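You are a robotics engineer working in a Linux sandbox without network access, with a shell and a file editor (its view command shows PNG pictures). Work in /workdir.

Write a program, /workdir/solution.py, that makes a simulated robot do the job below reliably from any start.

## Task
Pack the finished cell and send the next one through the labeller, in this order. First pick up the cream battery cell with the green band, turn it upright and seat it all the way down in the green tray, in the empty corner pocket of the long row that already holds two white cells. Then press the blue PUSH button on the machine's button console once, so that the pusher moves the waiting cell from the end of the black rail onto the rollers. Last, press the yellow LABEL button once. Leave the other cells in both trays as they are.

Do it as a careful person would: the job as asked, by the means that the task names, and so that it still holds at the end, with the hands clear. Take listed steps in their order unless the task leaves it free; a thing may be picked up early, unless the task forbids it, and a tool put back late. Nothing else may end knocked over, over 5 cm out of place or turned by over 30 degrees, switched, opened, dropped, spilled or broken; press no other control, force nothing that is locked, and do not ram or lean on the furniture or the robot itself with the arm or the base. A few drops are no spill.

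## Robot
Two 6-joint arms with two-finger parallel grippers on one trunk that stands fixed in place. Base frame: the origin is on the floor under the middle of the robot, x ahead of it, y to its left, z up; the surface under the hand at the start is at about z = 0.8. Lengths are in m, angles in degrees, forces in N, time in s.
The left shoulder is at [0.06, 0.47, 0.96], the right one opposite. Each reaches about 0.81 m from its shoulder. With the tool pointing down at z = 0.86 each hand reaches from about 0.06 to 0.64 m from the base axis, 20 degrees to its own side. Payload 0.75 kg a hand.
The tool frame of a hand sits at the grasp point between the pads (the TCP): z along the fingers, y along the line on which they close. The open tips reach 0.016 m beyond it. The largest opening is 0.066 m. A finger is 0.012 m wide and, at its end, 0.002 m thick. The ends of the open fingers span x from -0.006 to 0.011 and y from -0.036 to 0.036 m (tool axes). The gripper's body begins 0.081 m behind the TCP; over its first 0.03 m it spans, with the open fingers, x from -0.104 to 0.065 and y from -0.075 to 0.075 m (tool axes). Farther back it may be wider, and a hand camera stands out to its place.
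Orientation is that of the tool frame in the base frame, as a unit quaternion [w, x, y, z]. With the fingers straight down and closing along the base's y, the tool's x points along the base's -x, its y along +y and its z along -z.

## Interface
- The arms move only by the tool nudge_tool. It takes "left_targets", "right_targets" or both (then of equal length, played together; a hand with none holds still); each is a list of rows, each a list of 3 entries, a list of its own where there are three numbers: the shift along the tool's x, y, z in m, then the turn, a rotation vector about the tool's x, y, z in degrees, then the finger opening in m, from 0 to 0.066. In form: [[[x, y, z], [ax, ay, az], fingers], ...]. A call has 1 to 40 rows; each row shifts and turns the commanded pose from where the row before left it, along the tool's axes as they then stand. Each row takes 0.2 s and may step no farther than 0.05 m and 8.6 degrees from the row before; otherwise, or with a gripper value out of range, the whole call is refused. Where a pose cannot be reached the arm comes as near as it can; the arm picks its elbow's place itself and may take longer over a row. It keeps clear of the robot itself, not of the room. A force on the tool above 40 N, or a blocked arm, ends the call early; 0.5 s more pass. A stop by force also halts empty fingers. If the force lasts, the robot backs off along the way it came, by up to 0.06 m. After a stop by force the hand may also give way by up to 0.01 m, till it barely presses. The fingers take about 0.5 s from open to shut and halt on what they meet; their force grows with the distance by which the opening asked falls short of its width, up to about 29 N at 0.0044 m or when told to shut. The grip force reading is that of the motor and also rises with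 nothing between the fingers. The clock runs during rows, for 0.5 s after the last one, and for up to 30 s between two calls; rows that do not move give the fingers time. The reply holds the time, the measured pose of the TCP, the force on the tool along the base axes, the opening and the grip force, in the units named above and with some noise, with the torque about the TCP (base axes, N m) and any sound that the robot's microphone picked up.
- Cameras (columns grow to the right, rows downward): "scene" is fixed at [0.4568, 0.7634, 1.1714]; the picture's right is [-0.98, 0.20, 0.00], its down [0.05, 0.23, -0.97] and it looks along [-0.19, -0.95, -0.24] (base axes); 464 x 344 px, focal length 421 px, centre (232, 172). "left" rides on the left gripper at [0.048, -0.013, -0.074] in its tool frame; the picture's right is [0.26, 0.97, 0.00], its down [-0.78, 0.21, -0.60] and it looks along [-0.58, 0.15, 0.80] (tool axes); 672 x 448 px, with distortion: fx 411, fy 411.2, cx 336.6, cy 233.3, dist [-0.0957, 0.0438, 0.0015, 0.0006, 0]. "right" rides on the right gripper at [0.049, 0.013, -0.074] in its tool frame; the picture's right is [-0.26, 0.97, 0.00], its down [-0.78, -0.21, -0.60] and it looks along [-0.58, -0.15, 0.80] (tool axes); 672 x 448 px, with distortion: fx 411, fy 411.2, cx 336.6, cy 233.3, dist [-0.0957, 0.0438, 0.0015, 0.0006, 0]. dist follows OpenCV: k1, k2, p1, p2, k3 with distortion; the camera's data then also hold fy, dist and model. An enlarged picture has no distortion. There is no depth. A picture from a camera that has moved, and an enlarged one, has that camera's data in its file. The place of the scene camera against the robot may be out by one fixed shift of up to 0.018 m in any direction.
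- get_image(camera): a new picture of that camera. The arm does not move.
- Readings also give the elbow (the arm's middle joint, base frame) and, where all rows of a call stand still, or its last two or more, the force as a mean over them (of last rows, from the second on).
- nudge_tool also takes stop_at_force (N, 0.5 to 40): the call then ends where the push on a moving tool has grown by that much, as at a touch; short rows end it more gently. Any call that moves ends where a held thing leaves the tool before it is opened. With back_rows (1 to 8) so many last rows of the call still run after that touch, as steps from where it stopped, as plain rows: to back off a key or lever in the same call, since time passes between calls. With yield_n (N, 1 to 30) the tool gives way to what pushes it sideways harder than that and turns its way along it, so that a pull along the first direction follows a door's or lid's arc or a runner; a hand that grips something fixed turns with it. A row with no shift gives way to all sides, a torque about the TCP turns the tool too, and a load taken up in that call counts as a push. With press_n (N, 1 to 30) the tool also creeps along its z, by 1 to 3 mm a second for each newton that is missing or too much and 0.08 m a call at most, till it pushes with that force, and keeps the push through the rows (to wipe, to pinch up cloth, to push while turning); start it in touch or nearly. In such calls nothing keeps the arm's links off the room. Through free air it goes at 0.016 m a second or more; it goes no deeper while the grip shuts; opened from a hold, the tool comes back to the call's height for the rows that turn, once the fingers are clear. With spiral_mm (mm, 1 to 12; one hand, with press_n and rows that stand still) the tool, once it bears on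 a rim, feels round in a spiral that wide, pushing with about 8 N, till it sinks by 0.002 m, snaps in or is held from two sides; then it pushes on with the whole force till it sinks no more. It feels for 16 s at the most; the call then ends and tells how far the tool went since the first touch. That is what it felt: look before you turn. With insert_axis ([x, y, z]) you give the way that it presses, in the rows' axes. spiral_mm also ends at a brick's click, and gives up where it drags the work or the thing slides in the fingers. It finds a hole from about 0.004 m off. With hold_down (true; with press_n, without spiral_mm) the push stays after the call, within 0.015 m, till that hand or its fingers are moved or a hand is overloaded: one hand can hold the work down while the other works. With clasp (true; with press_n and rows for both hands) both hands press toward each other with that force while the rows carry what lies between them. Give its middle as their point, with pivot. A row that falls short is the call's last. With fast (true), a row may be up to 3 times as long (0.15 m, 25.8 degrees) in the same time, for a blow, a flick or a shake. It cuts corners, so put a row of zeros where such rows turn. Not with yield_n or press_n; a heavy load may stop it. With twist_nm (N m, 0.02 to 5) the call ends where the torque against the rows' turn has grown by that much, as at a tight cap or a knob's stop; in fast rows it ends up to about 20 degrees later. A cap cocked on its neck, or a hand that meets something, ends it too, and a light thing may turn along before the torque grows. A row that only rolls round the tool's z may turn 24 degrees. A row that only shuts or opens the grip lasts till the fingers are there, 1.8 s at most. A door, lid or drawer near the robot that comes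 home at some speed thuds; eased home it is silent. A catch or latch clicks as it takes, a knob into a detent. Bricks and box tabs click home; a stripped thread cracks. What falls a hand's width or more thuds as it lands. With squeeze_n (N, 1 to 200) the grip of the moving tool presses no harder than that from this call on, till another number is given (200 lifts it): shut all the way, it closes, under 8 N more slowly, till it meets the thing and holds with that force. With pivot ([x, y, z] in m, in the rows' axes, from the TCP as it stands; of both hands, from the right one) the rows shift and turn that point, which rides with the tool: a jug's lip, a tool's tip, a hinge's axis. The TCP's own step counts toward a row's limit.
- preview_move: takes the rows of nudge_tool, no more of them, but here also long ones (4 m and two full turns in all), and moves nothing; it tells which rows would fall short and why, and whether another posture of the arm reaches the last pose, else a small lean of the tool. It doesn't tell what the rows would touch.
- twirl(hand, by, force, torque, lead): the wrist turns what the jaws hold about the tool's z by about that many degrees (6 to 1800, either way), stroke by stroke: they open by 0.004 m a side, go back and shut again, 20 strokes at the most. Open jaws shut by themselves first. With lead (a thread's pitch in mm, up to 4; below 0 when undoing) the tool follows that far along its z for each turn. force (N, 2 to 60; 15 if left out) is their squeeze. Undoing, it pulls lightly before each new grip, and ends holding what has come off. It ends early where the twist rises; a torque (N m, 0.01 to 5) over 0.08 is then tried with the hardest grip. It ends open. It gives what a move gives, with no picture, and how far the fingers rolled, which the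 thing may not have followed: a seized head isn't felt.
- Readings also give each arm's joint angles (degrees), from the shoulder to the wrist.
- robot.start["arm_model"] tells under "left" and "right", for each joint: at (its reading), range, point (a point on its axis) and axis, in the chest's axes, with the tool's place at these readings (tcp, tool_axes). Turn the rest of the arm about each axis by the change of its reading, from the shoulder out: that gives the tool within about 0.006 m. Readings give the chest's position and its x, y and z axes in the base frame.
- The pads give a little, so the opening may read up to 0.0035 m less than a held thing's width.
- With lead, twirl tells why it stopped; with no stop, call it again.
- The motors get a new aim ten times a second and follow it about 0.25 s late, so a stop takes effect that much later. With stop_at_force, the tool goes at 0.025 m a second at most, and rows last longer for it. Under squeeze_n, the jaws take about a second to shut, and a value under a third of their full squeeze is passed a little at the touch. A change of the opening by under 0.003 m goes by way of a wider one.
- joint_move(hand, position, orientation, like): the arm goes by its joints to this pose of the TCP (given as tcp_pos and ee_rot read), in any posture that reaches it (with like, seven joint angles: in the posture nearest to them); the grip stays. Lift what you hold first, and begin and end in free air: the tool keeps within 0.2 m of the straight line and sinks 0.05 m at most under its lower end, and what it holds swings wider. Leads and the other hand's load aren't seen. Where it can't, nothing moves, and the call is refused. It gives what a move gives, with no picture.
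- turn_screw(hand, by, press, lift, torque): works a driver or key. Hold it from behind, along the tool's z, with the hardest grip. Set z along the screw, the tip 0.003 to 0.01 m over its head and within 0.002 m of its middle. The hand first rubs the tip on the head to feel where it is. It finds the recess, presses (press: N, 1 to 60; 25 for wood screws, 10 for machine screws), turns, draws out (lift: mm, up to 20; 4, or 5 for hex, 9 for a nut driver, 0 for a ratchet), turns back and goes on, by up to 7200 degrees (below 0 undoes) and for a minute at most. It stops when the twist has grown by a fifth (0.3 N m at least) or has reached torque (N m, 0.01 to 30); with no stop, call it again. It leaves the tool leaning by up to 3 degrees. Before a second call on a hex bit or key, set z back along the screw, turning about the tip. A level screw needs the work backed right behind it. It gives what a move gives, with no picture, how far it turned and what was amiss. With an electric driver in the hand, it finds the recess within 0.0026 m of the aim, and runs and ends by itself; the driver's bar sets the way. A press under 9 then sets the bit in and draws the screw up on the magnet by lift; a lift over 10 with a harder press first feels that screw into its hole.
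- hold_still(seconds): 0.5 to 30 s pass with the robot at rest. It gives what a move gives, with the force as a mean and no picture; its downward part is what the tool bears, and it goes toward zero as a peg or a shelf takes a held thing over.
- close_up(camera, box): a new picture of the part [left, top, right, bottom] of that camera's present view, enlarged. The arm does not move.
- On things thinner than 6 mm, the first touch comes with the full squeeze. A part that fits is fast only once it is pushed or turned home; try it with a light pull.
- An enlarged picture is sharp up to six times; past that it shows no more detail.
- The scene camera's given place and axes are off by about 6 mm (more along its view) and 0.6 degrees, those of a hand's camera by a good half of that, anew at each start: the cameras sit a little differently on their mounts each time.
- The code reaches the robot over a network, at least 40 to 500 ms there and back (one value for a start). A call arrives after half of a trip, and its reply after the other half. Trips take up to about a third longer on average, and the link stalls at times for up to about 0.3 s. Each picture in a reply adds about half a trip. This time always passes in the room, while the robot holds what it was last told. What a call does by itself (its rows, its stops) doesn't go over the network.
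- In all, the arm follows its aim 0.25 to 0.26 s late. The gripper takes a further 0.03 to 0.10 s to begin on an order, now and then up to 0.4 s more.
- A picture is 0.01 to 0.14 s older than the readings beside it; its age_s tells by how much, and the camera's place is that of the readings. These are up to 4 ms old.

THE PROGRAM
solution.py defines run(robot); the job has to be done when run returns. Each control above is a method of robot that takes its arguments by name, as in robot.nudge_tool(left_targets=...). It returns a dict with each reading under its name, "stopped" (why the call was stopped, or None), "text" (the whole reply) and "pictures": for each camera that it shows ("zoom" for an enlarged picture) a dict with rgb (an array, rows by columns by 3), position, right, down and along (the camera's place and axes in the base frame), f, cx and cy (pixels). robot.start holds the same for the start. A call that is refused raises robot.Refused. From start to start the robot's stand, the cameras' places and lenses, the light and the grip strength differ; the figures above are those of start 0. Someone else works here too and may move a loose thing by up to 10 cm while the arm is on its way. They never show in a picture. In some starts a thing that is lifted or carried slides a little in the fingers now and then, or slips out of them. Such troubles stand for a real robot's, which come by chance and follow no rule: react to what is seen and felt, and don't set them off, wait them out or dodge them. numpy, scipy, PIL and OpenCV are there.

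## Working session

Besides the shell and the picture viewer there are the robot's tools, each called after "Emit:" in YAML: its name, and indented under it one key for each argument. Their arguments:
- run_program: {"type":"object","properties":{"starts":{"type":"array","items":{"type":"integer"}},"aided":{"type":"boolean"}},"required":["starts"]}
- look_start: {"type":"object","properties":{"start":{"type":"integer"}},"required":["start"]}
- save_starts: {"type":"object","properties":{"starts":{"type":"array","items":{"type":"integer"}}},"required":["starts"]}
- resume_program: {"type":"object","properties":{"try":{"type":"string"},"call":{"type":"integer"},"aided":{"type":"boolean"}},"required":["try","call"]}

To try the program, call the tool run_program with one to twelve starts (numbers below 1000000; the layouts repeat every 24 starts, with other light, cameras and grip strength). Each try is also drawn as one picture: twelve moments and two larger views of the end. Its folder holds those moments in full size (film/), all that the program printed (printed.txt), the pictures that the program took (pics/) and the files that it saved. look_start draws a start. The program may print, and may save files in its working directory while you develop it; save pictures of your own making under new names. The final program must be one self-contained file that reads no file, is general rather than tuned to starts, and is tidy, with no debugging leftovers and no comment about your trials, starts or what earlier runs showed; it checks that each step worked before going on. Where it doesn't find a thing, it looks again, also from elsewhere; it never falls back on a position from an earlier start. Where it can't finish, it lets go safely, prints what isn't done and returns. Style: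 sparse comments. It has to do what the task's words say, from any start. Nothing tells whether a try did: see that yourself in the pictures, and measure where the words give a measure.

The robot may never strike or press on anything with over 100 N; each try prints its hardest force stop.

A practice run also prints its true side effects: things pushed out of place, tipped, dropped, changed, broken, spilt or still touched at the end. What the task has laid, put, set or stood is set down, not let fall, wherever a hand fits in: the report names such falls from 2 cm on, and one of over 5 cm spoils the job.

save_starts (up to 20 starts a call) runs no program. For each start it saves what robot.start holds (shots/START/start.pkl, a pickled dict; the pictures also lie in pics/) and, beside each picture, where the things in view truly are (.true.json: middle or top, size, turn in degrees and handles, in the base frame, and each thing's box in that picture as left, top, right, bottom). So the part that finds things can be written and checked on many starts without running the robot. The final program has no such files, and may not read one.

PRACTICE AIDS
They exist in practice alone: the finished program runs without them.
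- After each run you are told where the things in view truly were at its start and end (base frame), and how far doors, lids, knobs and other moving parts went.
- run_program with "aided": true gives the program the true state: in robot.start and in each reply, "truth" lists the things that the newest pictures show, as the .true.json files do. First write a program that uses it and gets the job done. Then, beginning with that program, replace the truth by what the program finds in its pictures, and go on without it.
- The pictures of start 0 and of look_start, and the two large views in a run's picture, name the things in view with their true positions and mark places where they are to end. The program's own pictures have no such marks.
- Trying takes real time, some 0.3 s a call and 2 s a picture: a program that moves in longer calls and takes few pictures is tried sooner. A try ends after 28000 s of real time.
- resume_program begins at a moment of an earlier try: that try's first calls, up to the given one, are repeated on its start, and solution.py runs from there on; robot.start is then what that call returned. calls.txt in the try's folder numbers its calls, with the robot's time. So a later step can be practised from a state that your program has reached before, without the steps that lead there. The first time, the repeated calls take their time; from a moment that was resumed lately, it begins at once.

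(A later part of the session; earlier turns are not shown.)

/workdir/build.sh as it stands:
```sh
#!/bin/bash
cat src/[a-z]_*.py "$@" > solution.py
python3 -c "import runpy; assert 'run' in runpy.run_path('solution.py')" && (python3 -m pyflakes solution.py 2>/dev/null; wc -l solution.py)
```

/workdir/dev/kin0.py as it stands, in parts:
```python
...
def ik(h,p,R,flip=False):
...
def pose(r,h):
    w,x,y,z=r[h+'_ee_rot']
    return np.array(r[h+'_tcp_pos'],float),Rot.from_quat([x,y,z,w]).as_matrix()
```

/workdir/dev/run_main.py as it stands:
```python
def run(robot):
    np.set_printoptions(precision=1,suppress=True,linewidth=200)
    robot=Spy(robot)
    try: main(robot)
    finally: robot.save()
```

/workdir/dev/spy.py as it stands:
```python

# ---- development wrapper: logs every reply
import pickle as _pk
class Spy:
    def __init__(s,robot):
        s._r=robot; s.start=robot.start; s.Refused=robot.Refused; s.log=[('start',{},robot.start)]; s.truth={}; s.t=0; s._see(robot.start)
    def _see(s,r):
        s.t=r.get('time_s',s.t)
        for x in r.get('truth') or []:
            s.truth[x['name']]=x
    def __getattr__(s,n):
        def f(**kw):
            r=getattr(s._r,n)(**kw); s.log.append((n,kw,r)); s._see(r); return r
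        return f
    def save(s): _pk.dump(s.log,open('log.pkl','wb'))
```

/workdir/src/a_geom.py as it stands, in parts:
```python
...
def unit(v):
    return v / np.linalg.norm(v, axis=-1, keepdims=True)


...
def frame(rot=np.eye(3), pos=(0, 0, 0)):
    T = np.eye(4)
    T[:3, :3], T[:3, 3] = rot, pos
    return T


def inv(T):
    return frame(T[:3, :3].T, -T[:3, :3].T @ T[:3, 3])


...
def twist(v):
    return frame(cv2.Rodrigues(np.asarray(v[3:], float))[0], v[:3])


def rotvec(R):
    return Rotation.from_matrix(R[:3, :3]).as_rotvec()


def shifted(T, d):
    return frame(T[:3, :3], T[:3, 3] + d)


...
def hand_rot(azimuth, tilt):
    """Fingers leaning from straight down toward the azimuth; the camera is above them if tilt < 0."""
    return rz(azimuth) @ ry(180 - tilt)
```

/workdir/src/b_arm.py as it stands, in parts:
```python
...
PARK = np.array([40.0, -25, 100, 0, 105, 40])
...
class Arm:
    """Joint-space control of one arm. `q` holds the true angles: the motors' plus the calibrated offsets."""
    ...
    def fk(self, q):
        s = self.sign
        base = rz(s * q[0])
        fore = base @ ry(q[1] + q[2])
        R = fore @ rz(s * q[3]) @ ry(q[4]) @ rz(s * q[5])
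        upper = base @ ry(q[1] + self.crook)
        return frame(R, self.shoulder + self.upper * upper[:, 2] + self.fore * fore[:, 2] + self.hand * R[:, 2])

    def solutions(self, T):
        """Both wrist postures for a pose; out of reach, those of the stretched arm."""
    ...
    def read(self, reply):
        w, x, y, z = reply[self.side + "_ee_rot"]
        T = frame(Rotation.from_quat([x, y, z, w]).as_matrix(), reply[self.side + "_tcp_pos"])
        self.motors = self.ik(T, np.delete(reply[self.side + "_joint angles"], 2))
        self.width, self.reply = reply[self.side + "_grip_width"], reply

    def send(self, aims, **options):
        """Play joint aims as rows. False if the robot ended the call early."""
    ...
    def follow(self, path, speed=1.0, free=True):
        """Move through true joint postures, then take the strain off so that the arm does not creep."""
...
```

```bash
cd /workdir && cat > dev/t_fric.py <<'EOF'
import pickle,sys,numpy as np
np.set_printoptions(precision=2,suppress=True,linewidth=200,floatmode='fixed',sign=' ')
out=pickle.load(open(sys.argv[1]+'/fric.pkl','rb'))
a,b=int(sys.argv[2]),int(sys.argv[3])
prev=None
for i,(s,tag,t,aim,m,f) in enumerate(out):
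    if a*18<=i<b*18:
        if tag=='pre': print(s,m)
        else: print('%-7s dt %.1f'%(tag,t-prev[0]),'c-q',aim-m,'dq',m-prev[1],f)
    prev=(t,m)
EOF
python3 dev/t_fric.py runs/010_start0 0 2; python3 dev/t_fric.py runs/010_start4 5 6
```

```text
left [ 48.48  35.88  58.52 -25.18 104.79 136.56]
ramp+1  dt 2.9 c-q [ 0.16 -0.90  1.38  0.20 -0.17  0.65] dq [ 5.68  4.01  4.68  5.33  5.51  5.44] [4.1, -3.1, 4.2]
hold    dt 1.1 c-q [ 0.14 -0.90  1.27  0.16 -0.18  0.61] dq [ 0.02 -0.00  0.11  0.04  0.01  0.04] [2.8, -2.8, 4.4]
hold    dt 2.9 c-q [ 0.12 -0.98  1.21  0.14 -0.26  0.66] dq [ 0.02  0.09  0.06  0.02  0.09 -0.06] [1.2, -0.5, 3.2]
step    dt 1.1 c-q [ 0.27 -0.88  1.20 -0.10 -0.16  0.41] dq [ 0.00  0.05  0.16  0.38  0.05  0.40] [4.2, -4.5, 3.1]
step    dt 1.1 c-q [ 0.13 -0.81  1.14  0.01 -0.15  0.51] dq [ 0.28  0.07  0.21  0.04  0.14  0.05] [0.9, 0.0, 2.9]
step    dt 1.3 c-q [ 0.28 -0.47  0.59 -0.36  0.28  0.22] dq [ 0.45  0.26  1.14  0.98  0.17  0.89] [1.8, -1.1, 3.6]
relax   dt 1.0 c-q [ 0.01 -1.74  0.05 -0.46 -0.25 -0.11] dq [ 0.07  0.17 -0.01 -0.25  0.28  0.04] [-4.0, 5.4, -2.7]
hold    dt 2.9 c-q [ 0.07 -1.70  0.15 -0.50 -0.24 -0.03] dq [-0.07 -0.04 -0.09  0.04 -0.02 -0.08] [-3.6, 4.3, -2.3]
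ramp-1  dt 2.9 c-q [-0.25 -2.82 -0.58 -0.53 -0.15 -0.19] dq [-7.38 -5.68 -6.63 -7.52 -7.74 -7.44] [-3.1, 1.9, -7.6]
hold    dt 1.1 c-q [-0.24 -2.75 -0.44 -0.51 -0.10 -0.14] dq [-0.01 -0.06 -0.14 -0.03 -0.04 -0.05] [-3.1, 1.6, -7.2]
hold    dt 2.9 c-q [-0.21 -2.64 -0.39 -0.51 -0.02 -0.18] dq [-0.03 -0.11 -0.04  0.01 -0.09  0.04] [0.4, -0.4, -5.8]
step    dt 1.1 c-q [-0.35 -2.74 -0.47 -0.44 -0.09 -0.46] dq [-0.01 -0.05 -0.07 -0.22 -0.08  0.12] [4.6, -6.1, -2.8]
step    dt 1.1 c-q [-0.19 -2.71 -0.51 -0.50 -0.18 -0.40] dq [-0.31 -0.18 -0.11 -0.09 -0.06 -0.21] [0.3, -1.0, -5.6]
step    dt 1.2 c-q [-0.10 -2.76 -0.27 -0.61 -0.29 -0.14] dq [-0.68 -0.56 -0.84 -0.49 -0.49 -0.86] [1.4, -2.4, -5.5]
relax   dt 1.1 c-q [ 0.07 -1.66 -0.19 -0.18  0.30  0.11] dq [ 0.03 -0.00  0.47 -0.08 -0.33  0.04] [14.5, -15.5, 5.8]
hold    dt 2.9 c-q [ 0.11 -1.65 -0.28 -0.29  0.28  0.13] dq [-0.04 -0.01  0.09  0.11  0.02 -0.01] [12.4, -14.4, 4.4]
back    dt 2.9 c-q [ 0.21 -0.48  0.41 -0.11  0.35  0.63] dq [ 5.60  3.63  4.66  5.36  5.58  5.10] [3.6, -3.9, 4.8]
left [ 37.87  16.01  95.64  62.01  38.47  84.53]
ramp+1  dt 2.9 c-q [ 0.26 -0.07 -0.05  0.12  0.37  0.40] dq [ 5.56  3.53  5.39  5.97  5.15  5.09] [2.7, -2.5, 4.1]
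hold    dt 1.0 c-q [ 0.25 -0.10 -0.06  0.20  0.32  0.33] dq [ 0.01  0.02  0.01 -0.07  0.05  0.08] [1.8, -1.4, 5.0]
hold    dt 2.9 c-q [ 0.24 -0.18 -0.16  0.07  0.29  0.39] dq [ 0.01  0.08  0.10  0.13  0.03 -0.06] [0.7, -0.5, 3.8]
step    dt 1.1 c-q [ 0.17 -0.27 -0.13  0.04  0.25  0.33] dq [ 0.22  0.24  0.12  0.18  0.19  0.21] [-2.0, 1.6, 2.9]
step    dt 1.1 c-q [ 0.23 -0.37 -0.02  0.10  0.23  0.30] dq [ 0.09  0.25  0.04  0.09  0.18  0.18] [-1.4, 2.5, 2.4]
step    dt 1.3 c-q [ 0.40 -0.54  0.43  0.12 -0.04  0.59] dq [ 0.43  0.77  0.15  0.58  0.87  0.30] [2.8, -2.4, 3.9]
relax   dt 1.1 c-q [ 0.09 -1.61 -0.21  0.15 -0.29 -0.16] dq [ 0.10 -0.03  0.10 -0.37 -0.00  0.45] [-2.1, 1.3, -2.2]
hold    dt 2.8 c-q [ 0.11 -1.55 -0.21  0.10 -0.25 -0.12] dq [-0.02 -0.06 -0.00  0.04 -0.03 -0.04] [-1.1, 1.2, -2.9]
ramp-1  dt 2.9 c-q [-0.11 -2.22 -0.74  0.37 -0.54 -0.82] dq [-7.48 -6.13 -6.83 -7.82 -7.36 -6.90] [-0.3, 1.0, -7.8]
hold    dt 1.1 c-q [-0.02 -2.28 -0.54  0.38 -0.61 -0.82] dq [-0.09  0.06 -0.19 -0.01  0.07  0.00] [-0.2, 0.4, -6.8]
hold    dt 2.9 c-q [-0.06 -2.13 -0.45  0.58 -0.37 -1.05] dq [ 0.04 -0.15 -0.10 -0.20 -0.24  0.23] [1.4, -0.6, -6.3]
step    dt 1.3 c-q [-0.24 -2.10 -0.57  0.58 -0.00 -0.66] dq [ 0.03 -0.18 -0.03 -0.15 -0.52 -0.53] [1.6, -2.1, -5.1]
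step    dt 1.1 c-q [-0.18 -2.31 -0.57  0.22 -0.29 -0.55] dq [-0.21  0.06 -0.15  0.21  0.14 -0.27] [3.6, -1.9, -6.3]
step    dt 1.3 c-q [-0.06 -2.41 -0.42  0.20 -0.76 -0.27] dq [-0.72 -0.50 -0.74 -0.58 -0.13 -0.88] [3.5, -3.6, -5.2]
relax   dt 1.0 c-q [ 0.16 -1.15 -0.09  0.16 -0.09 -0.25] dq [-0.02 -0.16  0.22  0.39 -0.42  0.28] [6.3, -3.3, -0.4]
hold    dt 2.9 c-q [ 0.14 -1.15 -0.10  0.29 -0.13 -0.39] dq [ 0.02 -0.00  0.01 -0.13  0.04  0.13] [4.8, -2.9, -0.1]
back    dt 2.9 c-q [-0.07 -0.26  0.35  0.59  0.53 -0.28] dq [ 5.90  3.91  4.90  5.25  4.99  5.49] [1.8, -1.7, 5.5]
right [ 68.45  29.49  73.49 -60.82  70.01 -83.66]
ramp+1  dt 2.7 c-q [ 0.23  0.00 -0.07 -0.40  0.55  0.20] dq [ 5.68  3.59  5.28  5.50  5.25  6.12] [1.4, -0.6, 3.6]
hold    dt 0.9 c-q [ 0.15 -0.19  0.06 -0.40  0.20  0.24] dq [ 0.09  0.20 -0.13 -0.00  0.35 -0.03] [0.7, -2.4, 3.5]
hold    dt 2.7 c-q [ 0.14 -0.16 -0.12 -0.35  0.33  0.21] dq [ 0.01 -0.03  0.18 -0.05 -0.13  0.03] [0.1, -3.1, 3.2]
step    dt 0.9 c-q [ 0.14 -0.00 -0.16 -0.36  0.55  0.02] dq [ 0.15 -0.01  0.19  0.16 -0.07  0.33] [0.1, -3.0, 4.6]
step    dt 0.9 c-q [ 0.17  0.03 -0.36 -0.33  0.55  0.08] dq [ 0.12  0.11  0.35  0.12  0.15  0.09] [2.5, 3.5, 3.8]
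step    dt 1.1 c-q [ 0.25  0.07  0.03 -0.59  0.38  0.37] dq [ 0.51  0.57  0.22  0.86  0.77  0.31] [2.2, 1.3, 3.3]
relax   dt 1.1 c-q [ 0.05 -0.97 -0.51 -0.86  0.16  0.32] dq [-0.00 -0.07 -0.01 -0.07 -0.03 -0.24] [-0.5, -3.4, -1.5]
hold    dt 2.7 c-q [ 0.05 -0.98 -0.50 -0.68  0.14 -0.00] dq [ 0.00  0.02 -0.02 -0.18  0.02  0.32] [0.2, -0.4, -0.6]
ramp-1  dt 2.7 c-q [-0.06 -2.59 -0.58 -0.98 -0.31  0.41] dq [-7.59 -5.19 -7.26 -7.25 -7.20 -8.02] [-0.9, 1.3, -7.5]
hold    dt 0.8 c-q [-0.02 -2.58 -0.42 -1.04 -0.26  0.55] dq [-0.04 -0.02 -0.16  0.06 -0.05 -0.13] [-0.7, 1.5, -7.4]
hold    dt 2.8 c-q [-0.03 -2.47 -0.31 -0.95 -0.30  0.37] dq [ 0.01 -0.10 -0.11 -0.09  0.03  0.18] [0.5, 1.5, -6.2]
step    dt 0.9 c-q [-0.09 -2.60 -0.29 -1.00 -0.43  0.22] dq [-0.09 -0.02 -0.17 -0.10 -0.02  0.00] [-0.2, 0.9, -5.5]
step    dt 0.8 c-q [-0.16 -2.53 -0.25 -0.63 -0.21  0.21] dq [-0.08 -0.22 -0.19 -0.53 -0.37 -0.15] [5.7, 15.4, -1.0]
step    dt 1.2 c-q [-0.10 -2.48 -0.82 -0.75 -0.10  0.15] dq [-0.66 -0.64 -0.02 -0.48 -0.71 -0.54] [-1.0, 1.6, -6.8]
relax   dt 0.8 c-q [ 0.09 -1.37 -0.33 -0.50  0.09  0.10] dq [ 0.01 -0.01  0.05  0.10  0.07  0.35] [5.9, 14.5, 3.1]
hold    dt 2.7 c-q [ 0.09 -1.39 -0.34 -0.49  0.00  0.13] dq [-0.00  0.02  0.01 -0.01  0.09 -0.03] [2.7, 7.0, 0.8]
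back    dt 2.7 c-q [ 0.23  0.29 -0.86 -0.06  0.82 -0.28] dq [ 5.56  3.12  5.88  5.12  4.83  6.01] [2.4, 2.0, 4.9]
```

```bash
cd /workdir && cat > dev/t_fric2.py <<'EOF'
import sys,pickle
sys.path.insert(0,'/workdir/dev')
import kin0
for f in ('a_geom',): exec(open(f'/workdir/src/{f}.py').read())
np.set_printoptions(precision=2,suppress=True,linewidth=200,floatmode='fixed',sign=' ')
log=pickle.load(open(sys.argv[1]+'/log.pkl','rb'))
cmd={h:frame(*kin0.pose(log[0][2],h)[::-1]) for h in ('left','right')}
prev=None
for i,(n,kw,r) in enumerate(log):
    if n!='nudge_tool': continue
    h='left' if 'left_targets' in kw else 'right'
    c0=cmd[h].copy()
    for row in kw[h+'_targets']: cmd[h]=cmd[h]@twist(np.r_[row[0],np.radians(row[1])])
    T=frame(*kin0.pose(r,h)[::-1]); J=np.delete(r[h+'_joint angles'],2)
    qc=kin0.ik(h,cmd[h][:3,3],cmd[h][:3,:3])
    if int(sys.argv[2])<=i<int(sys.argv[3]) and prev is not None:
        print(i,len(kw[h+'_targets']),'dcmd',1000*(cmd[h][:3,3]-c0[:3,3]),'dp',1000*(T[:3,3]-prev[0][:3,3]),'dR',np.degrees(rotvec(T@inv(prev[0]))),'c-J',qc-J, 'dJ',J-prev[1])
    prev=T,J
EOF
python3 dev/t_fric2.py runs/010_start0 24 42;  python3 dev/t_fric2.py runs/010_start4 101 119; python3 - <<'EOF'
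import pickle
log=pickle.load(open('/workdir/runs/010_start0/log.pkl','rb'))
print(log[30][2]['text'])
EOF
```

```text
24 10 dcmd [-83.02 -27.37 -84.54] dp [-76.30 -25.70 -57.10] dR [ 1.40 17.39 -4.12] c-J [ 0.33  0.92 -0.10 -0.41  0.35  0.80] dJ [ 5.50  3.50  5.40  5.80  5.20  5.20]
25 1 dcmd [ 0.00  0.00  0.00] dp [-0.30  0.10 -0.40] dR [ 0.07  0.07 -0.04] c-J [ 0.23  0.82 -0.10 -0.41  0.35  0.80] dJ [ 0.10  0.10  0.00  0.00  0.00  0.00]
26 10 dcmd [ 0.00  0.00  0.00] dp [-0.50  0.10 -1.10] dR [ 0.04  0.18 -0.00] c-J [ 0.23  0.82 -0.30 -0.41  0.35  0.80] dJ [ 0.00  0.00  0.20  0.00  0.00  0.00]
27 1 dcmd [-2.21 -0.40 -1.90] dp [-2.80 -0.90 -2.50] dR [ 0.14  0.65 -0.16] c-J [ 0.17  0.67 -0.15 -0.35  0.20  0.65] dJ [ 0.20  0.30  0.00  0.10  0.30  0.30]
28 1 dcmd [-2.21 -0.39 -1.89] dp [-1.50 -0.40 -2.20] dR [ 0.15  0.51 -0.08] c-J [ 0.22  0.52 -0.00 -0.20  0.25  0.50] dJ [ 0.10  0.30  0.00  0.00  0.10  0.30]
29 2 dcmd [-8.88 -1.42 -7.44] dp [-6.90 -2.20 -6.20] dR [ 0.23  1.77 -0.63] c-J [ 0.32  0.42  0.40 -0.19  0.05  0.79] dJ [ 0.50  0.70  0.20  0.60  0.80  0.30]
30 1 dcmd [ 4.52 -0.77 12.25] dp [-1.20  0.40 -1.00] dR [ 0.33  0.18 -0.03] c-J [ 0.12 -0.58 -0.35 -0.34 -0.30  0.19] dJ [ 0.00 -0.10  0.20 -0.20  0.10  0.30]
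31 10 dcmd [ 0.00  0.00  0.00] dp [ 0.30  0.00  0.60] dR [-0.07 -0.07  0.04] c-J [ 0.12 -0.58 -0.25 -0.34 -0.30  0.19] dJ [ 0.00  0.00 -0.10  0.00  0.00  0.00]
32 10 dcmd [ 104.26   37.05   99.17] dp [ 102.00   36.10   87.30] dR [ -2.61 -24.31   5.92] c-J [ 0.03 -1.27 -0.75 -0.23 -0.61 -0.48] dJ [-7.50 -6.10 -6.90 -7.90 -7.40 -6.80]
33 1 dcmd [ 0.00  0.00  0.00] dp [ 1.00  0.10  0.80] dR [-0.07 -0.07  0.03] c-J [ 0.03 -1.27 -0.65 -0.13 -0.61 -0.48] dJ [ 0.00  0.00 -0.10 -0.10  0.00  0.00]
34 10 dcmd [ 0.00  0.00  0.00] dp [ 0.70  0.00  1.90] dR [-0.06 -0.26  0.22] c-J [ 0.13 -1.17 -0.45 -0.13 -0.61 -0.48] dJ [-0.10 -0.10 -0.20  0.00  0.00  0.00]
35 1 dcmd [ 1.83  1.06  2.38] dp [ 1.50  0.30  2.00] dR [ 0.06 -0.98  0.06] c-J [-0.02 -1.22 -0.60 -0.09 -0.26 -0.12] dJ [ 0.00 -0.10  0.00 -0.20 -0.50 -0.50]
36 1 dcmd [ 1.81  1.07  2.39] dp [ 1.50  0.70  0.80] dR [-0.15 -0.09  0.02] c-J [-0.06 -1.27 -0.65 -0.44 -0.32 -0.07] dJ [-0.10 -0.10 -0.10  0.20 -0.10 -0.20]
37 2 dcmd [ 7.13  4.41  9.67] dp [ 7.20  4.40  9.30] dR [-0.09 -2.12  0.18] c-J [ 0.05 -1.37 -0.66 -0.47 -0.72  0.25] dJ [-0.70 -0.50 -0.60 -0.60 -0.20 -0.90]
38 1 dcmd [ -2.30  -1.79 -14.28] dp [ 0.70  0.50  0.90] dR [-0.37  0.26  0.63] c-J [ 0.24 -0.18 -0.10 -0.40 -0.17  0.04] dJ [ 0.00 -0.10  0.00  0.30 -0.30  0.50]
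39 10 dcmd [ 0.00  0.00  0.00] dp [-0.30  0.00 -0.30] dR [ 0.07  0.07 -0.02] c-J [ 0.24 -0.18 -0.10 -0.30 -0.27  0.04] dJ [ 0.00  0.00  0.00 -0.10  0.10  0.00]
40 10 dcmd [-75.02 -32.14 -74.04] dp [-73.40 -34.30 -63.20] dR [ 1.13 17.24 -4.96] c-J [ 0.05  0.62  0.38  0.14  0.43  0.03] dJ [ 5.80  4.00  4.90  5.30  5.00  5.50]
41 40 dcmd [-72.87 187.87  22.66] dp [-74.20 186.50  11.00] dR [ 33.39 -62.41 -91.27] c-J [ 0.31 -0.79  0.19 -0.85  0.07  0.62] dJ [  1.90 -25.10  14.20 -59.30  22.30 -64.90]
101 8 dcmd [42.78 -0.70 63.90] dp [ 39.70   1.00  51.30] dR [ 3.12 -4.72  2.48] c-J [-0.29 -1.69 -0.48 -0.25 -0.24  0.05] dJ [-3.70 -2.60 -3.50 -3.70 -3.50 -3.90]
102 10 dcmd [ -65.33   -4.94 -100.62] dp [-60.90  -4.10 -73.60] dR [-4.78  6.60 -3.72] c-J [ 0.08  0.63  0.26  0.35  0.40  0.04] dJ [ 5.70  3.60  5.30  5.50  5.30  6.00]
103 1 dcmd [ 0.00  0.00  0.00] dp [-0.60 -0.30 -0.80] dR [-0.31 -0.02 -0.16] c-J [ 0.08  0.53  0.16  0.35  0.30  0.04] dJ [ 0.00  0.10  0.10  0.00  0.10  0.00]
104 10 dcmd [ 0.00  0.00  0.00] dp [-0.10 -0.20 -0.60] dR [-0.05  0.01  0.10] c-J [ 0.08  0.43  0.16  0.35  0.30 -0.06] dJ [ 0.00  0.10  0.00  0.00  0.00  0.10]
105 1 dcmd [-1.70 -0.48 -2.27] dp [-1.70  0.20 -1.30] dR [ 0.17  0.14 -0.05] c-J [ 0.03  0.58  0.21  0.30  0.45 -0.01] dJ [ 0.20  0.00  0.10  0.20  0.00  0.10]
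106 1 dcmd [-1.70 -0.49 -2.26] dp [-1.60 -1.40 -2.90] dR [-0.44  0.19 -0.10] c-J [ 0.08  0.73 -0.13  0.35  0.60 -0.06] dJ [ 0.10  0.00  0.50  0.10  0.00  0.20]
107 2 dcmd [-6.81 -2.13 -8.91] dp [-6.20 -1.60 -7.40] dR [-0.80  0.78 -0.59] c-J [ 0.19  0.72  0.17  0.16  0.39  0.13] dJ [ 0.50  0.60  0.30  0.80  0.80  0.40]
108 1 dcmd [  3.20   2.79  12.67] dp [ 0.20  0.20  0.80] dR [-0.11 -0.03  0.20] c-J [-0.02 -0.37 -0.20 -0.09  0.05  0.03] dJ [ 0.00  0.00 -0.20 -0.10  0.10 -0.20]
109 10 dcmd [ 0.00  0.00  0.00] dp [ 0.40  0.10  0.40] dR [ 0.18 -0.23 -0.14] c-J [-0.02 -0.37 -0.20  0.01  0.05 -0.07] dJ [ 0.00  0.00  0.00 -0.10  0.00  0.10]
110 10 dcmd [  82.36    3.28  119.77] dp [  81.10    6.10  102.80] dR [ 7.16 -8.96  5.00] c-J [-0.20 -1.88 -0.38 -0.36 -0.23  0.15] dJ [-7.60 -5.20 -7.20 -7.30 -7.30 -7.80]
111 1 dcmd [ 0.00  0.00  0.00] dp [ 0.40  0.30  1.00] dR [ 0.10 -0.01  0.06] c-J [-0.20 -1.78 -0.28 -0.36 -0.23  0.25] dJ [ 0.00 -0.10 -0.10  0.00  0.00 -0.10]
112 10 dcmd [ 0.00  0.00  0.00] dp [ 0.10  0.10  1.90] dR [ 0.30 -0.17 -0.09] c-J [-0.20 -1.68 -0.08 -0.26 -0.23  0.25] dJ [ 0.00 -0.10 -0.20 -0.10  0.00  0.00]
113 1 dcmd [ 1.47 -0.36  2.79] dp [ 1.00 -0.10  1.50] dR [ 0.15 -0.16 -0.05] c-J [-0.25 -1.83 -0.14 -0.42 -0.38  0.10] dJ [-0.10  0.00 -0.10  0.00  0.00  0.00]
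114 1 dcmd [ 1.46 -0.38  2.80] dp [ 1.60  0.90  4.80] dR [ 0.24 -0.64  0.41] c-J [-0.30 -1.78  0.01 -0.07 -0.23  0.05] dJ [-0.10 -0.20 -0.30 -0.50 -0.30 -0.10]
115 2 dcmd [ 5.77 -1.71 11.28] dp [ 5.60 -2.70  7.70] dR [ 0.30 -0.70  0.30] c-J [-0.31 -1.77 -0.59 -0.18 -0.12  0.05] dJ [-0.60 -0.60  0.00 -0.50 -0.70 -0.60]
116 1 dcmd [ -1.90   1.25 -15.01] dp [-0.30 -0.30 -0.50] dR [ 0.28  0.09 -0.23] c-J [-0.10 -0.68 -0.13  0.17  0.12 -0.14] dJ [ 0.00  0.00  0.10  0.00  0.00  0.50]
117 10 dcmd [ 0.00  0.00  0.00] dp [ 0.00 -0.30 -0.20] dR [-0.10  0.01 -0.06] c-J [-0.10 -0.58 -0.23  0.17  0.12 -0.14] dJ [ 0.00 -0.10  0.10  0.00  0.00  0.00]
118 10 dcmd [-59.70   2.98 -89.37] dp [-58.10   1.60 -76.10] dR [-4.19  7.16 -2.96] c-J [ 0.05  0.96 -0.55  0.62  0.72 -0.55] dJ [ 5.60  3.20  5.70  5.20  5.00  6.00]
time_s: 72.5
left_tcp_pos: [0.3313, 0.0216, 0.9387]
left_ee_rot: [0.371, 0.648, -0.616, 0.252]
left_force: [-2.1, 1.3, -2.2]
left_wrist_torque: [0.03, 0.04, 0.04]
left_grip_width: 0.0659
left_grip_force: 0.0
left_joint angles: [44.3, 20.8, 0.0, 101.7, 68.7, 44.9, 90.6]
left_elbow: [0.176, 0.3568, 1.2189]
right_tcp_pos: [0.2246, -0.3324, 1.1393]
right_ee_rot: [0.007, 0.002, 1.0, 0.01]
right_force: [0.0, -0.4, 0.1]
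right_wrist_torque: [-0.03, -0.01, 0.02]
right_grip_width: 0.0659
right_grip_force: 0.3
right_joint angles: [39.5, -26.0, 0.0, 99.9, 0.4, 104.9, 39.7]
right_elbow: [0.0, -0.52, 1.256]
left joints allow a turn about the tool's z of: [260.0, -80.0]
chest position: [-0.0002, -0.0, 0.9599]
chest axes: [[1.0, 0.0, 0.0], [0.0, 1.0, 0.0], [0.0, 0.0, 1.0]]
```

```bash
cd /workdir && cat > dev/exp5.py <<'EOF'
def main(robot):
    A=Arm(robot,'left'); R=Arm(robot,'right'); R.follow([PARK])
    T=frame(hand_rot(90,-55),[.37,.07,.95])
    A.follow([A.solutions(T)[0]],0.7,False)
    def ramp(d,n,tail=0):
        C=A.fk(A.aim); t=0.5-0.5*np.cos(np.pi*np.arange(1,n+1)/n)
        aims=[A.ik(shifted(C,np.array(d)*k/1000),A.aim) for k in t]
        A.send(aims+[aims[-1]]*tail)
    for k in range(8):
        ramp([0,0,40],5); ramp([0,0,-40],10)
    for k in range(20): ramp([0,0,-0.5],1)
    ramp([0,0,40],5); ramp([0,0,-30],10)
    for k in range(20): ramp([0,0,-0.5],1)
    for k in range(16): ramp([0.05*(-1)**k,0,0],1)
    for k in range(20): ramp([0.5,0,0],1)
EOF
./build.sh dev/spy.py dev/run_main.py dev/exp5.py
```

```text
669 solution.py
```

Emit:
run_program:
  starts: [0]
  aided: true

```text
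start 0: the program ran to its end; ended at 140 s after 97 calls; force stops 0; side effects: none; picture: runs/011_start0/film.png
truly, at the start (base frame, m): labelled cell middle [0.38, 0.195, 0.811], turned 0.0 degrees; green finished tray pocket two top [0.371, 0.067, 0.803], turned 180.0 degrees; blue push button middle [0.517, 0.031, 0.857], slid to -0.0 (shut 0.0, open 0.003); yellow label button middle [0.517, -0.009, 0.857], slid to -0.0 (shut 0.0, open 0.003); stock cell middle [0.371, -0.047, 0.838], turned -90.0 degrees; stock cell middle [0.371, -0.009, 0.838], turned -90.0 degrees; stock cell middle [0.409, -0.047, 0.838], turned -90.0 degrees; green finished tray middle [0.39, 0.01, 0.813], turned 180.0 degrees; red emergency stop middle [0.517, -0.142, 0.877], slid to 0.0 (shut 0.0, open 0.006); black reset button middle [0.517, -0.089, 0.857], slid to -0.0 (shut 0.0, open 0.003); green cycle button middle [0.517, -0.049, 0.857], slid to -0.0 (shut 0.0, open 0.003); white feed button middle [0.517, 0.071, 0.857], slid to -0.0 (shut 0.0, open 0.003); new cell middle [0.519, 0.153, 0.838], turned -61.0 degrees; new cell middle [0.519, 0.191, 0.838], turned -99.0 degrees; red main switch middle [0.571, -0.142, 0.862], turned to 90.0 degrees (shut 0.0, open 90.0); new cell middle [0.519, 0.229, 0.838], turned 94.0 degrees
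truly, at the end (base frame, m): labelled cell middle [0.38, 0.195, 0.811], turned 0.0 degrees; green finished tray pocket two top [0.371, 0.067, 0.803], turned 180.0 degrees; blue push button middle [0.517, 0.031, 0.857], slid to -0.0 (shut 0.0, open 0.003); yellow label button middle [0.517, -0.009, 0.857], slid to -0.0 (shut 0.0, open 0.003); stock cell middle [0.371, -0.009, 0.838], turned -90.0 degrees; green finished tray middle [0.39, 0.01, 0.813], turned 180.0 degrees; stock cell middle [0.371, -0.047, 0.838], turned -90.0 degrees; stock cell middle [0.409, -0.047, 0.838], turned -90.0 degrees; white feed button middle [0.517, 0.071, 0.857], slid to -0.0 (shut 0.0, open 0.003); new cell middle [0.519, 0.153, 0.838], turned -61.0 degrees; green cycle button middle [0.517, -0.049, 0.857], slid to -0.0 (shut 0.0, open 0.003); new cell middle [0.519, 0.191, 0.838], turned -99.0 degrees; black reset button middle [0.517, -0.089, 0.857], slid to -0.0 (shut 0.0, open 0.003); purple returned cell middle [0.557, 0.153, 0.838], turned -20.0 degrees; new cell middle [0.519, 0.229, 0.838], turned 94.0 degrees; blue returned cell middle [0.557, 0.191, 0.838], turned -70.0 degrees
truly, parts that move: blue push button slides from 0 (shut) to 3 (open) mm: -0 at the start, -0 to -0 on the way, -0 at the end; yellow label button slides from 0 (shut) to 3 (open) mm: -0 at the start, -0 to -0 on the way, -0 at the end; red emergency stop slides from 0 (shut) to 6 (open) mm: 0 at the start, 0 to 0 on the way, 0 at the end; black reset button slides from 0 (shut) to 3 (open) mm: -0 at the start, -0 to -0 on the way, -0 at the end; green cycle button slides from 0 (shut) to 3 (open) mm: -0 at the start, -0 to -0 on the way, -0 at the end; white feed button slides from 0 (shut) to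 3 (open) mm: -0 at the start, -0 to -0 on the way, -0 at the end; red main switch turns from 0 (shut) to 90 (open) degrees: 90 at the start, 90 to 90 on the way, 90 at the end
```

```bash
cd /workdir && cat > dev/t_fric3.py <<'EOF'
import sys,pickle
sys.path.insert(0,'/workdir/dev')
import kin0
for f in ('a_geom',): exec(open(f'/workdir/src/{f}.py').read())
np.set_printoptions(precision=1,suppress=True,linewidth=200,floatmode='fixed',sign=' ')
log=pickle.load(open(sys.argv[1]+'/log.pkl','rb'))
cmd={h:frame(*kin0.pose(log[0][2],h)[::-1]) for h in ('left','right')}
for i,(n,kw,r) in enumerate(log):
    if n!='nudge_tool': continue
    h='left' if 'left_targets' in kw else 'right'
    for row in kw[h+'_targets']: cmd[h]=cmd[h]@twist(np.r_[row[0],np.radians(row[1])])
    T=frame(*kin0.pose(r,h)[::-1]); J=np.delete(r[h+'_joint angles'],2)
    qc=kin0.ik(h,cmd[h][:3,3],cmd[h][:3,:3])
    if int(sys.argv[2])<=i<int(sys.argv[3]):
        print(i,'p-c',1000*(T[:3,3]-cmd[h][:3,3]),'c-J',qc-J)
EOF
python3 dev/t_fric3.py runs/011_start0 5 98 | awk 'NR>16 || NR%2==0 || NR<4' | sed 's/  */ /g'
```

```text
5 p-c [ 1.6 -0.7 8.3] c-J [ 0.1 0.5 0.6 0.1 -0.4 -0.4]
6 p-c [ 0.0 1.1 -14.9] c-J [ 0.1 -1.5 -0.4 -0.4 0.1 0.2]
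7 p-c [ 1.0 -0.8 7.9] c-J [ 0.1 0.5 0.5 -0.0 -0.3 -0.2]
8 p-c [ -1.7 1.8 -15.2] c-J [ 0.1 -1.4 -0.7 -0.5 -0.0 0.5]
10 p-c [ -1.6 1.9 -14.7] c-J [ 0.0 -1.2 -0.8 -0.5 0.2 0.3]
12 p-c [ -1.9 2.8 -13.7] c-J [ 0.2 -1.2 -0.7 -0.3 -0.2 0.3]
14 p-c [ -1.5 1.6 -14.6] c-J [ 0.1 -1.4 -0.6 -0.4 -0.0 0.3]
16 p-c [ -1.9 2.0 -14.4] c-J [ 0.1 -1.2 -0.8 -0.5 0.2 0.3]
18 p-c [ -2.5 2.3 -14.7] c-J [ 0.0 -1.2 -0.9 -0.5 0.1 0.4]
20 p-c [-0.8 0.2 8.3] c-J [ 0.0 0.8 0.1 -0.1 -0.4 -0.2]
21 p-c [-1.0 0.2 7.1] c-J [ 0.0 0.8 0.1 0.0 -0.4 -0.4]
22 p-c [-1.0 0.1 7.2] c-J [ 0.0 0.7 0.1 0.0 -0.4 -0.3]
23 p-c [-0.6 -0.0 6.8] c-J [ 0.0 0.7 0.1 -0.1 -0.3 -0.1]
24 p-c [-0.7 0.1 7.0] c-J [ 0.0 0.6 0.2 -0.1 -0.4 -0.2]
25 p-c [-0.8 -0.0 7.1] c-J [ 0.0 0.7 0.1 -0.0 -0.4 -0.4]
26 p-c [-0.8 -0.0 7.1] c-J [ 0.0 0.7 0.1 -0.0 -0.4 -0.3]
27 p-c [-0.8 0.1 7.2] c-J [ 0.0 0.7 0.2 0.1 -0.3 -0.4]
28 p-c [-0.6 -0.4 6.9] c-J [ 0.0 0.6 0.2 -0.1 -0.4 -0.1]
29 p-c [-0.7 -0.3 7.0] c-J [ 0.0 0.7 0.1 -0.1 -0.4 -0.2]
30 p-c [-0.4 -0.5 6.5] c-J [ 0.0 0.5 0.2 -0.2 -0.3 -0.1]
31 p-c [-0.2 -0.6 6.8] c-J [ 0.0 0.6 0.2 -0.2 -0.2 -0.2]
32 p-c [-0.7 -0.3 6.6] c-J [ 0.0 0.6 0.1 -0.1 -0.3 -0.2]
33 p-c [-0.7 -0.3 6.8] c-J [ 0.0 0.6 0.1 0.0 -0.3 -0.3]
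34 p-c [-0.8 -0.3 7.1] c-J [ 0.0 0.6 0.2 0.1 -0.3 -0.4]
35 p-c [-0.6 -0.3 6.9] c-J [ 0.0 0.7 0.2 -0.0 -0.3 -0.4]
36 p-c [-0.6 -0.5 7.3] c-J [ 0.0 0.8 0.1 -0.0 -0.3 -0.3]
37 p-c [-0.9 -0.6 6.5] c-J [ 0.0 0.6 0.2 -0.0 -0.3 -0.3]
38 p-c [-0.9 -0.5 6.7] c-J [ 0.0 0.7 0.1 0.1 -0.3 -0.4]
39 p-c [-0.9 -0.5 7.1] c-J [ 0.0 0.7 0.1 -0.1 -0.3 -0.3]
40 p-c [ -1.2 1.0 -16.7] c-J [ 0.0 -1.6 -0.6 -0.7 0.2 0.6]
41 p-c [ 0.1 -1.1 7.9] c-J [ 0.0 0.6 0.5 -0.0 -0.4 -0.2]
42 p-c [ 0.0 -0.9 7.9] c-J [ 0.0 0.6 0.4 0.0 -0.5 -0.3]
43 p-c [-0.2 -0.8 7.3] c-J [ 0.0 0.6 0.4 0.0 -0.4 -0.3]
44 p-c [-0.2 -0.8 7.4] c-J [ 0.0 0.5 0.3 -0.1 -0.4 -0.2]
45 p-c [-0.4 -0.8 7.3] c-J [ 0.0 0.6 0.3 -0.1 -0.4 -0.2]
46 p-c [-0.5 -0.6 6.8] c-J [ 0.0 0.6 0.2 -0.2 -0.4 -0.0]
47 p-c [-0.8 -0.4 6.6] c-J [ 0.0 0.6 0.2 -0.1 -0.4 -0.2]
48 p-c [-0.8 -0.3 6.7] c-J [ 0.0 0.6 0.2 -0.0 -0.3 -0.3]
49 p-c [-0.5 -0.6 6.6] c-J [ 0.0 0.6 0.2 -0.0 -0.2 -0.4]
50 p-c [-0.6 -0.6 5.4] c-J [ 0.0 0.4 0.2 -0.0 -0.3 -0.3]
51 p-c [-0.5 -0.8 5.8] c-J [ 0.0 0.5 0.2 -0.1 -0.3 -0.2]
52 p-c [-0.6 -0.7 6.0] c-J [-0.1 0.5 0.3 0.0 -0.3 -0.4]
53 p-c [-0.4 -0.9 6.2] c-J [-0.1 0.5 0.3 0.0 -0.3 -0.5]
54 p-c [-0.5 -0.9 6.5] c-J [-0.1 0.5 0.2 0.1 -0.3 -0.5]
55 p-c [-0.4 -1.1 7.1] c-J [-0.1 0.6 0.2 -0.1 -0.3 -0.2]
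56 p-c [-0.5 -0.6 7.0] c-J [-0.1 0.6 0.3 -0.0 -0.3 -0.3]
57 p-c [-0.5 -0.6 7.2] c-J [-0.1 0.6 0.2 0.1 -0.3 -0.5]
58 p-c [-0.6 -1.2 7.5] c-J [-0.1 0.7 0.2 -0.1 -0.4 -0.2]
59 p-c [-0.8 -0.8 7.1] c-J [-0.1 0.6 0.2 -0.2 -0.3 -0.1]
60 p-c [-1.0 -0.7 6.3] c-J [-0.1 0.6 0.1 -0.2 -0.3 -0.1]
61 p-c [-1.1 -0.7 6.4] c-J [-0.1 0.6 0.1 -0.2 -0.2 -0.3]
62 p-c [-1.1 -0.6 6.2] c-J [-0.1 0.6 0.1 -0.2 -0.2 -0.3]
63 p-c [-1.2 -0.6 5.9] c-J [-0.1 0.6 0.0 -0.2 -0.2 -0.3]
64 p-c [-1.2 -0.4 5.7] c-J [-0.1 0.5 0.0 -0.2 -0.2 -0.3]
65 p-c [-1.2 -0.4 5.5] c-J [-0.1 0.5 0.0 -0.2 -0.2 -0.3]
66 p-c [-1.3 -0.4 5.3] c-J [-0.1 0.5 0.0 -0.2 -0.2 -0.3]
67 p-c [-1.3 -0.5 5.0] c-J [-0.1 0.5 0.0 -0.2 -0.2 -0.3]
68 p-c [-1.3 -0.5 4.8] c-J [-0.1 0.5 0.0 -0.2 -0.2 -0.3]
69 p-c [-1.4 -0.4 4.6] c-J [-0.1 0.5 0.0 -0.2 -0.1 -0.3]
70 p-c [-1.4 -0.4 4.5] c-J [-0.1 0.5 -0.1 -0.2 -0.1 -0.3]
71 p-c [-1.3 -0.3 4.4] c-J [-0.1 0.4 -0.1 -0.2 -0.1 -0.3]
72 p-c [-1.3 -0.3 4.3] c-J [-0.1 0.4 -0.1 -0.2 -0.1 -0.3]
73 p-c [-1.3 -0.3 4.1] c-J [-0.1 0.4 -0.1 -0.2 -0.1 -0.3]
74 p-c [-1.3 -0.3 4.0] c-J [-0.1 0.4 -0.1 -0.2 -0.1 -0.3]
75 p-c [-1.4 -0.3 3.9] c-J [-0.1 0.4 -0.1 -0.2 -0.1 -0.3]
76 p-c [-1.5 -0.4 3.6] c-J [-0.1 0.4 -0.1 -0.2 -0.1 -0.3]
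77 p-c [-1.5 -0.4 3.5] c-J [-0.1 0.4 -0.1 -0.2 -0.1 -0.3]
78 p-c [-2.0 -0.4 3.4] c-J [-0.1 0.5 -0.2 -0.2 -0.1 -0.1]
79 p-c [-2.4 -0.4 3.3] c-J [-0.2 0.4 -0.3 -0.4 -0.0 -0.1]
80 p-c [-2.5 -0.0 3.2] c-J [-0.1 0.5 -0.4 -0.4 0.0 -0.0]
81 p-c [-2.8 -0.0 3.4] c-J [-0.2 0.6 -0.5 -0.4 0.1 -0.0]
82 p-c [-3.1 -0.1 3.5] c-J [-0.2 0.6 -0.4 -0.4 0.1 0.0]
83 p-c [-3.3 0.2 2.5] c-J [-0.2 0.6 -0.5 -0.4 0.1 0.1]
84 p-c [-3.6 0.1 2.7] c-J [-0.3 0.6 -0.5 -0.4 0.2 0.1]
85 p-c [-3.7 0.4 2.6] c-J [-0.2 0.7 -0.6 -0.3 0.1 0.0]
86 p-c [-2.6 0.7 2.8] c-J [-0.2 0.6 -0.4 -0.2 0.1 -0.0]
87 p-c [-2.7 0.4 3.1] c-J [-0.2 0.6 -0.4 -0.3 0.1 -0.1]
88 p-c [-3.2 0.1 3.4] c-J [-0.3 0.7 -0.4 -0.3 0.2 -0.0]
89 p-c [-3.1 0.4 2.6] c-J [-0.2 0.6 -0.5 -0.4 0.1 -0.0]
90 p-c [-3.3 0.2 2.9] c-J [-0.3 0.6 -0.5 -0.3 0.2 0.0]
91 p-c [-3.5 0.5 2.3] c-J [-0.2 0.6 -0.6 -0.4 0.2 0.1]
92 p-c [-3.5 0.6 2.6] c-J [-0.2 0.6 -0.6 -0.3 0.1 0.1]
93 p-c [-3.4 0.2 2.0] c-J [-0.3 0.5 -0.5 -0.4 0.2 0.1]
94 p-c [-3.7 -0.0 2.3] c-J [-0.2 0.6 -0.6 -0.4 0.2 0.2]
95 p-c [-3.5 0.1 1.9] c-J [-0.3 0.5 -0.6 -0.5 0.2 0.2]
96 p-c [-3.6 0.3 2.2] c-J [-0.2 0.6 -0.6 -0.4 0.2 0.3]
97 p-c [-3.7 0.3 1.7] c-J [-0.3 0.6 -0.7 -0.5 0.2 0.3]
```

```bash
cd /workdir && cat > dev/t_fric4.py <<'EOF'
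import sys,pickle
sys.path.insert(0,'/workdir/dev')
import kin0
for f in ('a_geom',): exec(open(f'/workdir/src/{f}.py').read())
np.set_printoptions(precision=2,suppress=True,linewidth=200,floatmode='fixed',sign=' ')
for run in sys.argv[1:]:
    log=pickle.load(open(run+'/log.pkl','rb')); out=pickle.load(open(run+'/fric.pkl','rb'))
    cmd={h:frame(*kin0.pose(log[0][2],h)[::-1]) for h in ('left','right')}
    byt={}
    for i,(n,kw,r) in enumerate(log):
        if n!='nudge_tool': continue
        h='left' if 'left_targets' in kw else 'right'
        for row in kw[h+'_targets']: cmd[h]=cmd[h]@twist(np.r_[row[0],np.radians(row[1])])
        J=np.delete(r[h+'_joint angles'],2); qc=kin0.ik(h,cmd[h][:3,3],cmd[h][:3,:3])
        T=frame(*kin0.pose(r,h)[::-1])
        byt[r['time_s']]=(qc-J if qc is not None else J*np.nan,T,h,J)
    for k in range(0,len(out),18):
        o=out[k:k+18]; d=[byt[x[2]] for x in o]
        hi=np.nanmean([d[i][0] for i in (1,4,5,6,17)],0); lo=np.nanmean([d[i][0] for i in (9,12,13,14)],0)
        _,T,h,J=d[17]; sh=np.array([.06,.47 if h=='left' else -.47])
        w=T[:3,3]-.2*T[:3,2]; u=unit(w[:2]-sh)
        print(h[0],'rw %.2f rt %.2f'%((w[:2]-sh)@u,(T[:2,3]-sh)@u),'hi',hi,'lo',lo)
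EOF
python3 dev/t_fric4.py runs/010_start0 runs/010_start4
```

```text
l rw 0.53 rt 0.44 hi [ 0.18  0.36  0.87 -0.16  0.17  0.41] lo [-0.19 -1.70 -0.63 -0.69  0.04 -0.35]
l rw 0.42 rt 0.53 hi [ 0.22  0.63  0.11 -0.20  0.25  0.55] lo [-0.00 -1.28 -0.67 -0.31 -0.48 -0.11]
l rw 0.29 rt 0.33 hi [ 0.32  0.48  0.53 -0.25  0.32  0.45] lo [ 0.23 -0.63 -0.92 -0.96 -0.01  0.32]
l rw 0.22 rt 0.22 hi [ 0.61  1.14  0.05 -0.21  0.42  0.75] lo [ 0.80 -0.24 -0.77 -0.91 -0.26  0.55]
r rw 0.53 rt 0.62 hi [ 0.13  0.55  0.41  0.38 -0.02  0.15] lo [ 0.09 -1.76 -0.67 -0.41 -0.41  0.32]
r rw 0.49 rt 0.51 hi [ 0.05  0.45  0.72  0.28  0.06  0.19] lo [-0.13 -1.76 -0.52 -0.08 -0.21 -0.13]
r rw 0.55 rt 0.64 hi [ 0.24  0.11  0.65  0.02 -0.08  0.39] lo [ 0.01 -1.95  0.03 -0.46 -0.40 -0.03]
r rw 0.21 rt 0.22 hi [ 0.69  1.20 -0.04 -0.02  0.56  0.95] lo [ 1.12 -0.05 -0.84 -0.99  0.08  0.90]
l rw 0.52 rt 0.43 hi [ 0.05  0.48  0.67  0.13  0.13  0.20] lo [-0.22 -2.08 -0.14 -0.37 -0.20  0.06]
l rw 0.41 rt 0.52 hi [ 0.10  0.83  0.34  0.31  0.16  0.03] lo [-0.06 -1.57 -0.63 -0.16 -0.44 -0.05]
l rw 0.29 rt 0.33 hi [ 0.14  0.92  0.40  0.03 -0.05  0.33] lo [-0.16 -0.99 -0.42 -0.44 -0.44 -0.14]
l rw 0.22 rt 0.22 hi [ 0.40  0.95  0.42  0.01  0.08  0.46] lo [ 0.65 -0.33 -0.58 -0.71 -0.20  0.50]
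r rw 0.53 rt 0.62 hi [ 0.22  0.50  0.40  0.18  0.02  0.30] lo [-0.04 -2.07 -0.14 -0.25 -0.51  0.19]
r rw 0.49 rt 0.51 hi [ 0.09  0.73 -0.01  0.36  0.51 -0.09] lo [-0.26 -1.81 -0.28 -0.26 -0.24  0.09]
r rw 0.55 rt 0.64 hi [ 0.19  0.11  0.82 -0.08 -0.26  0.36] lo [-0.08 -2.77  1.28 -0.49 -1.03  0.12]
r rw 0.22 rt 0.22 hi [ 0.84  0.85  0.22 -0.21  0.47  0.83] lo [ 1.10 -0.28 -0.75 -0.93  0.01  0.91]
```

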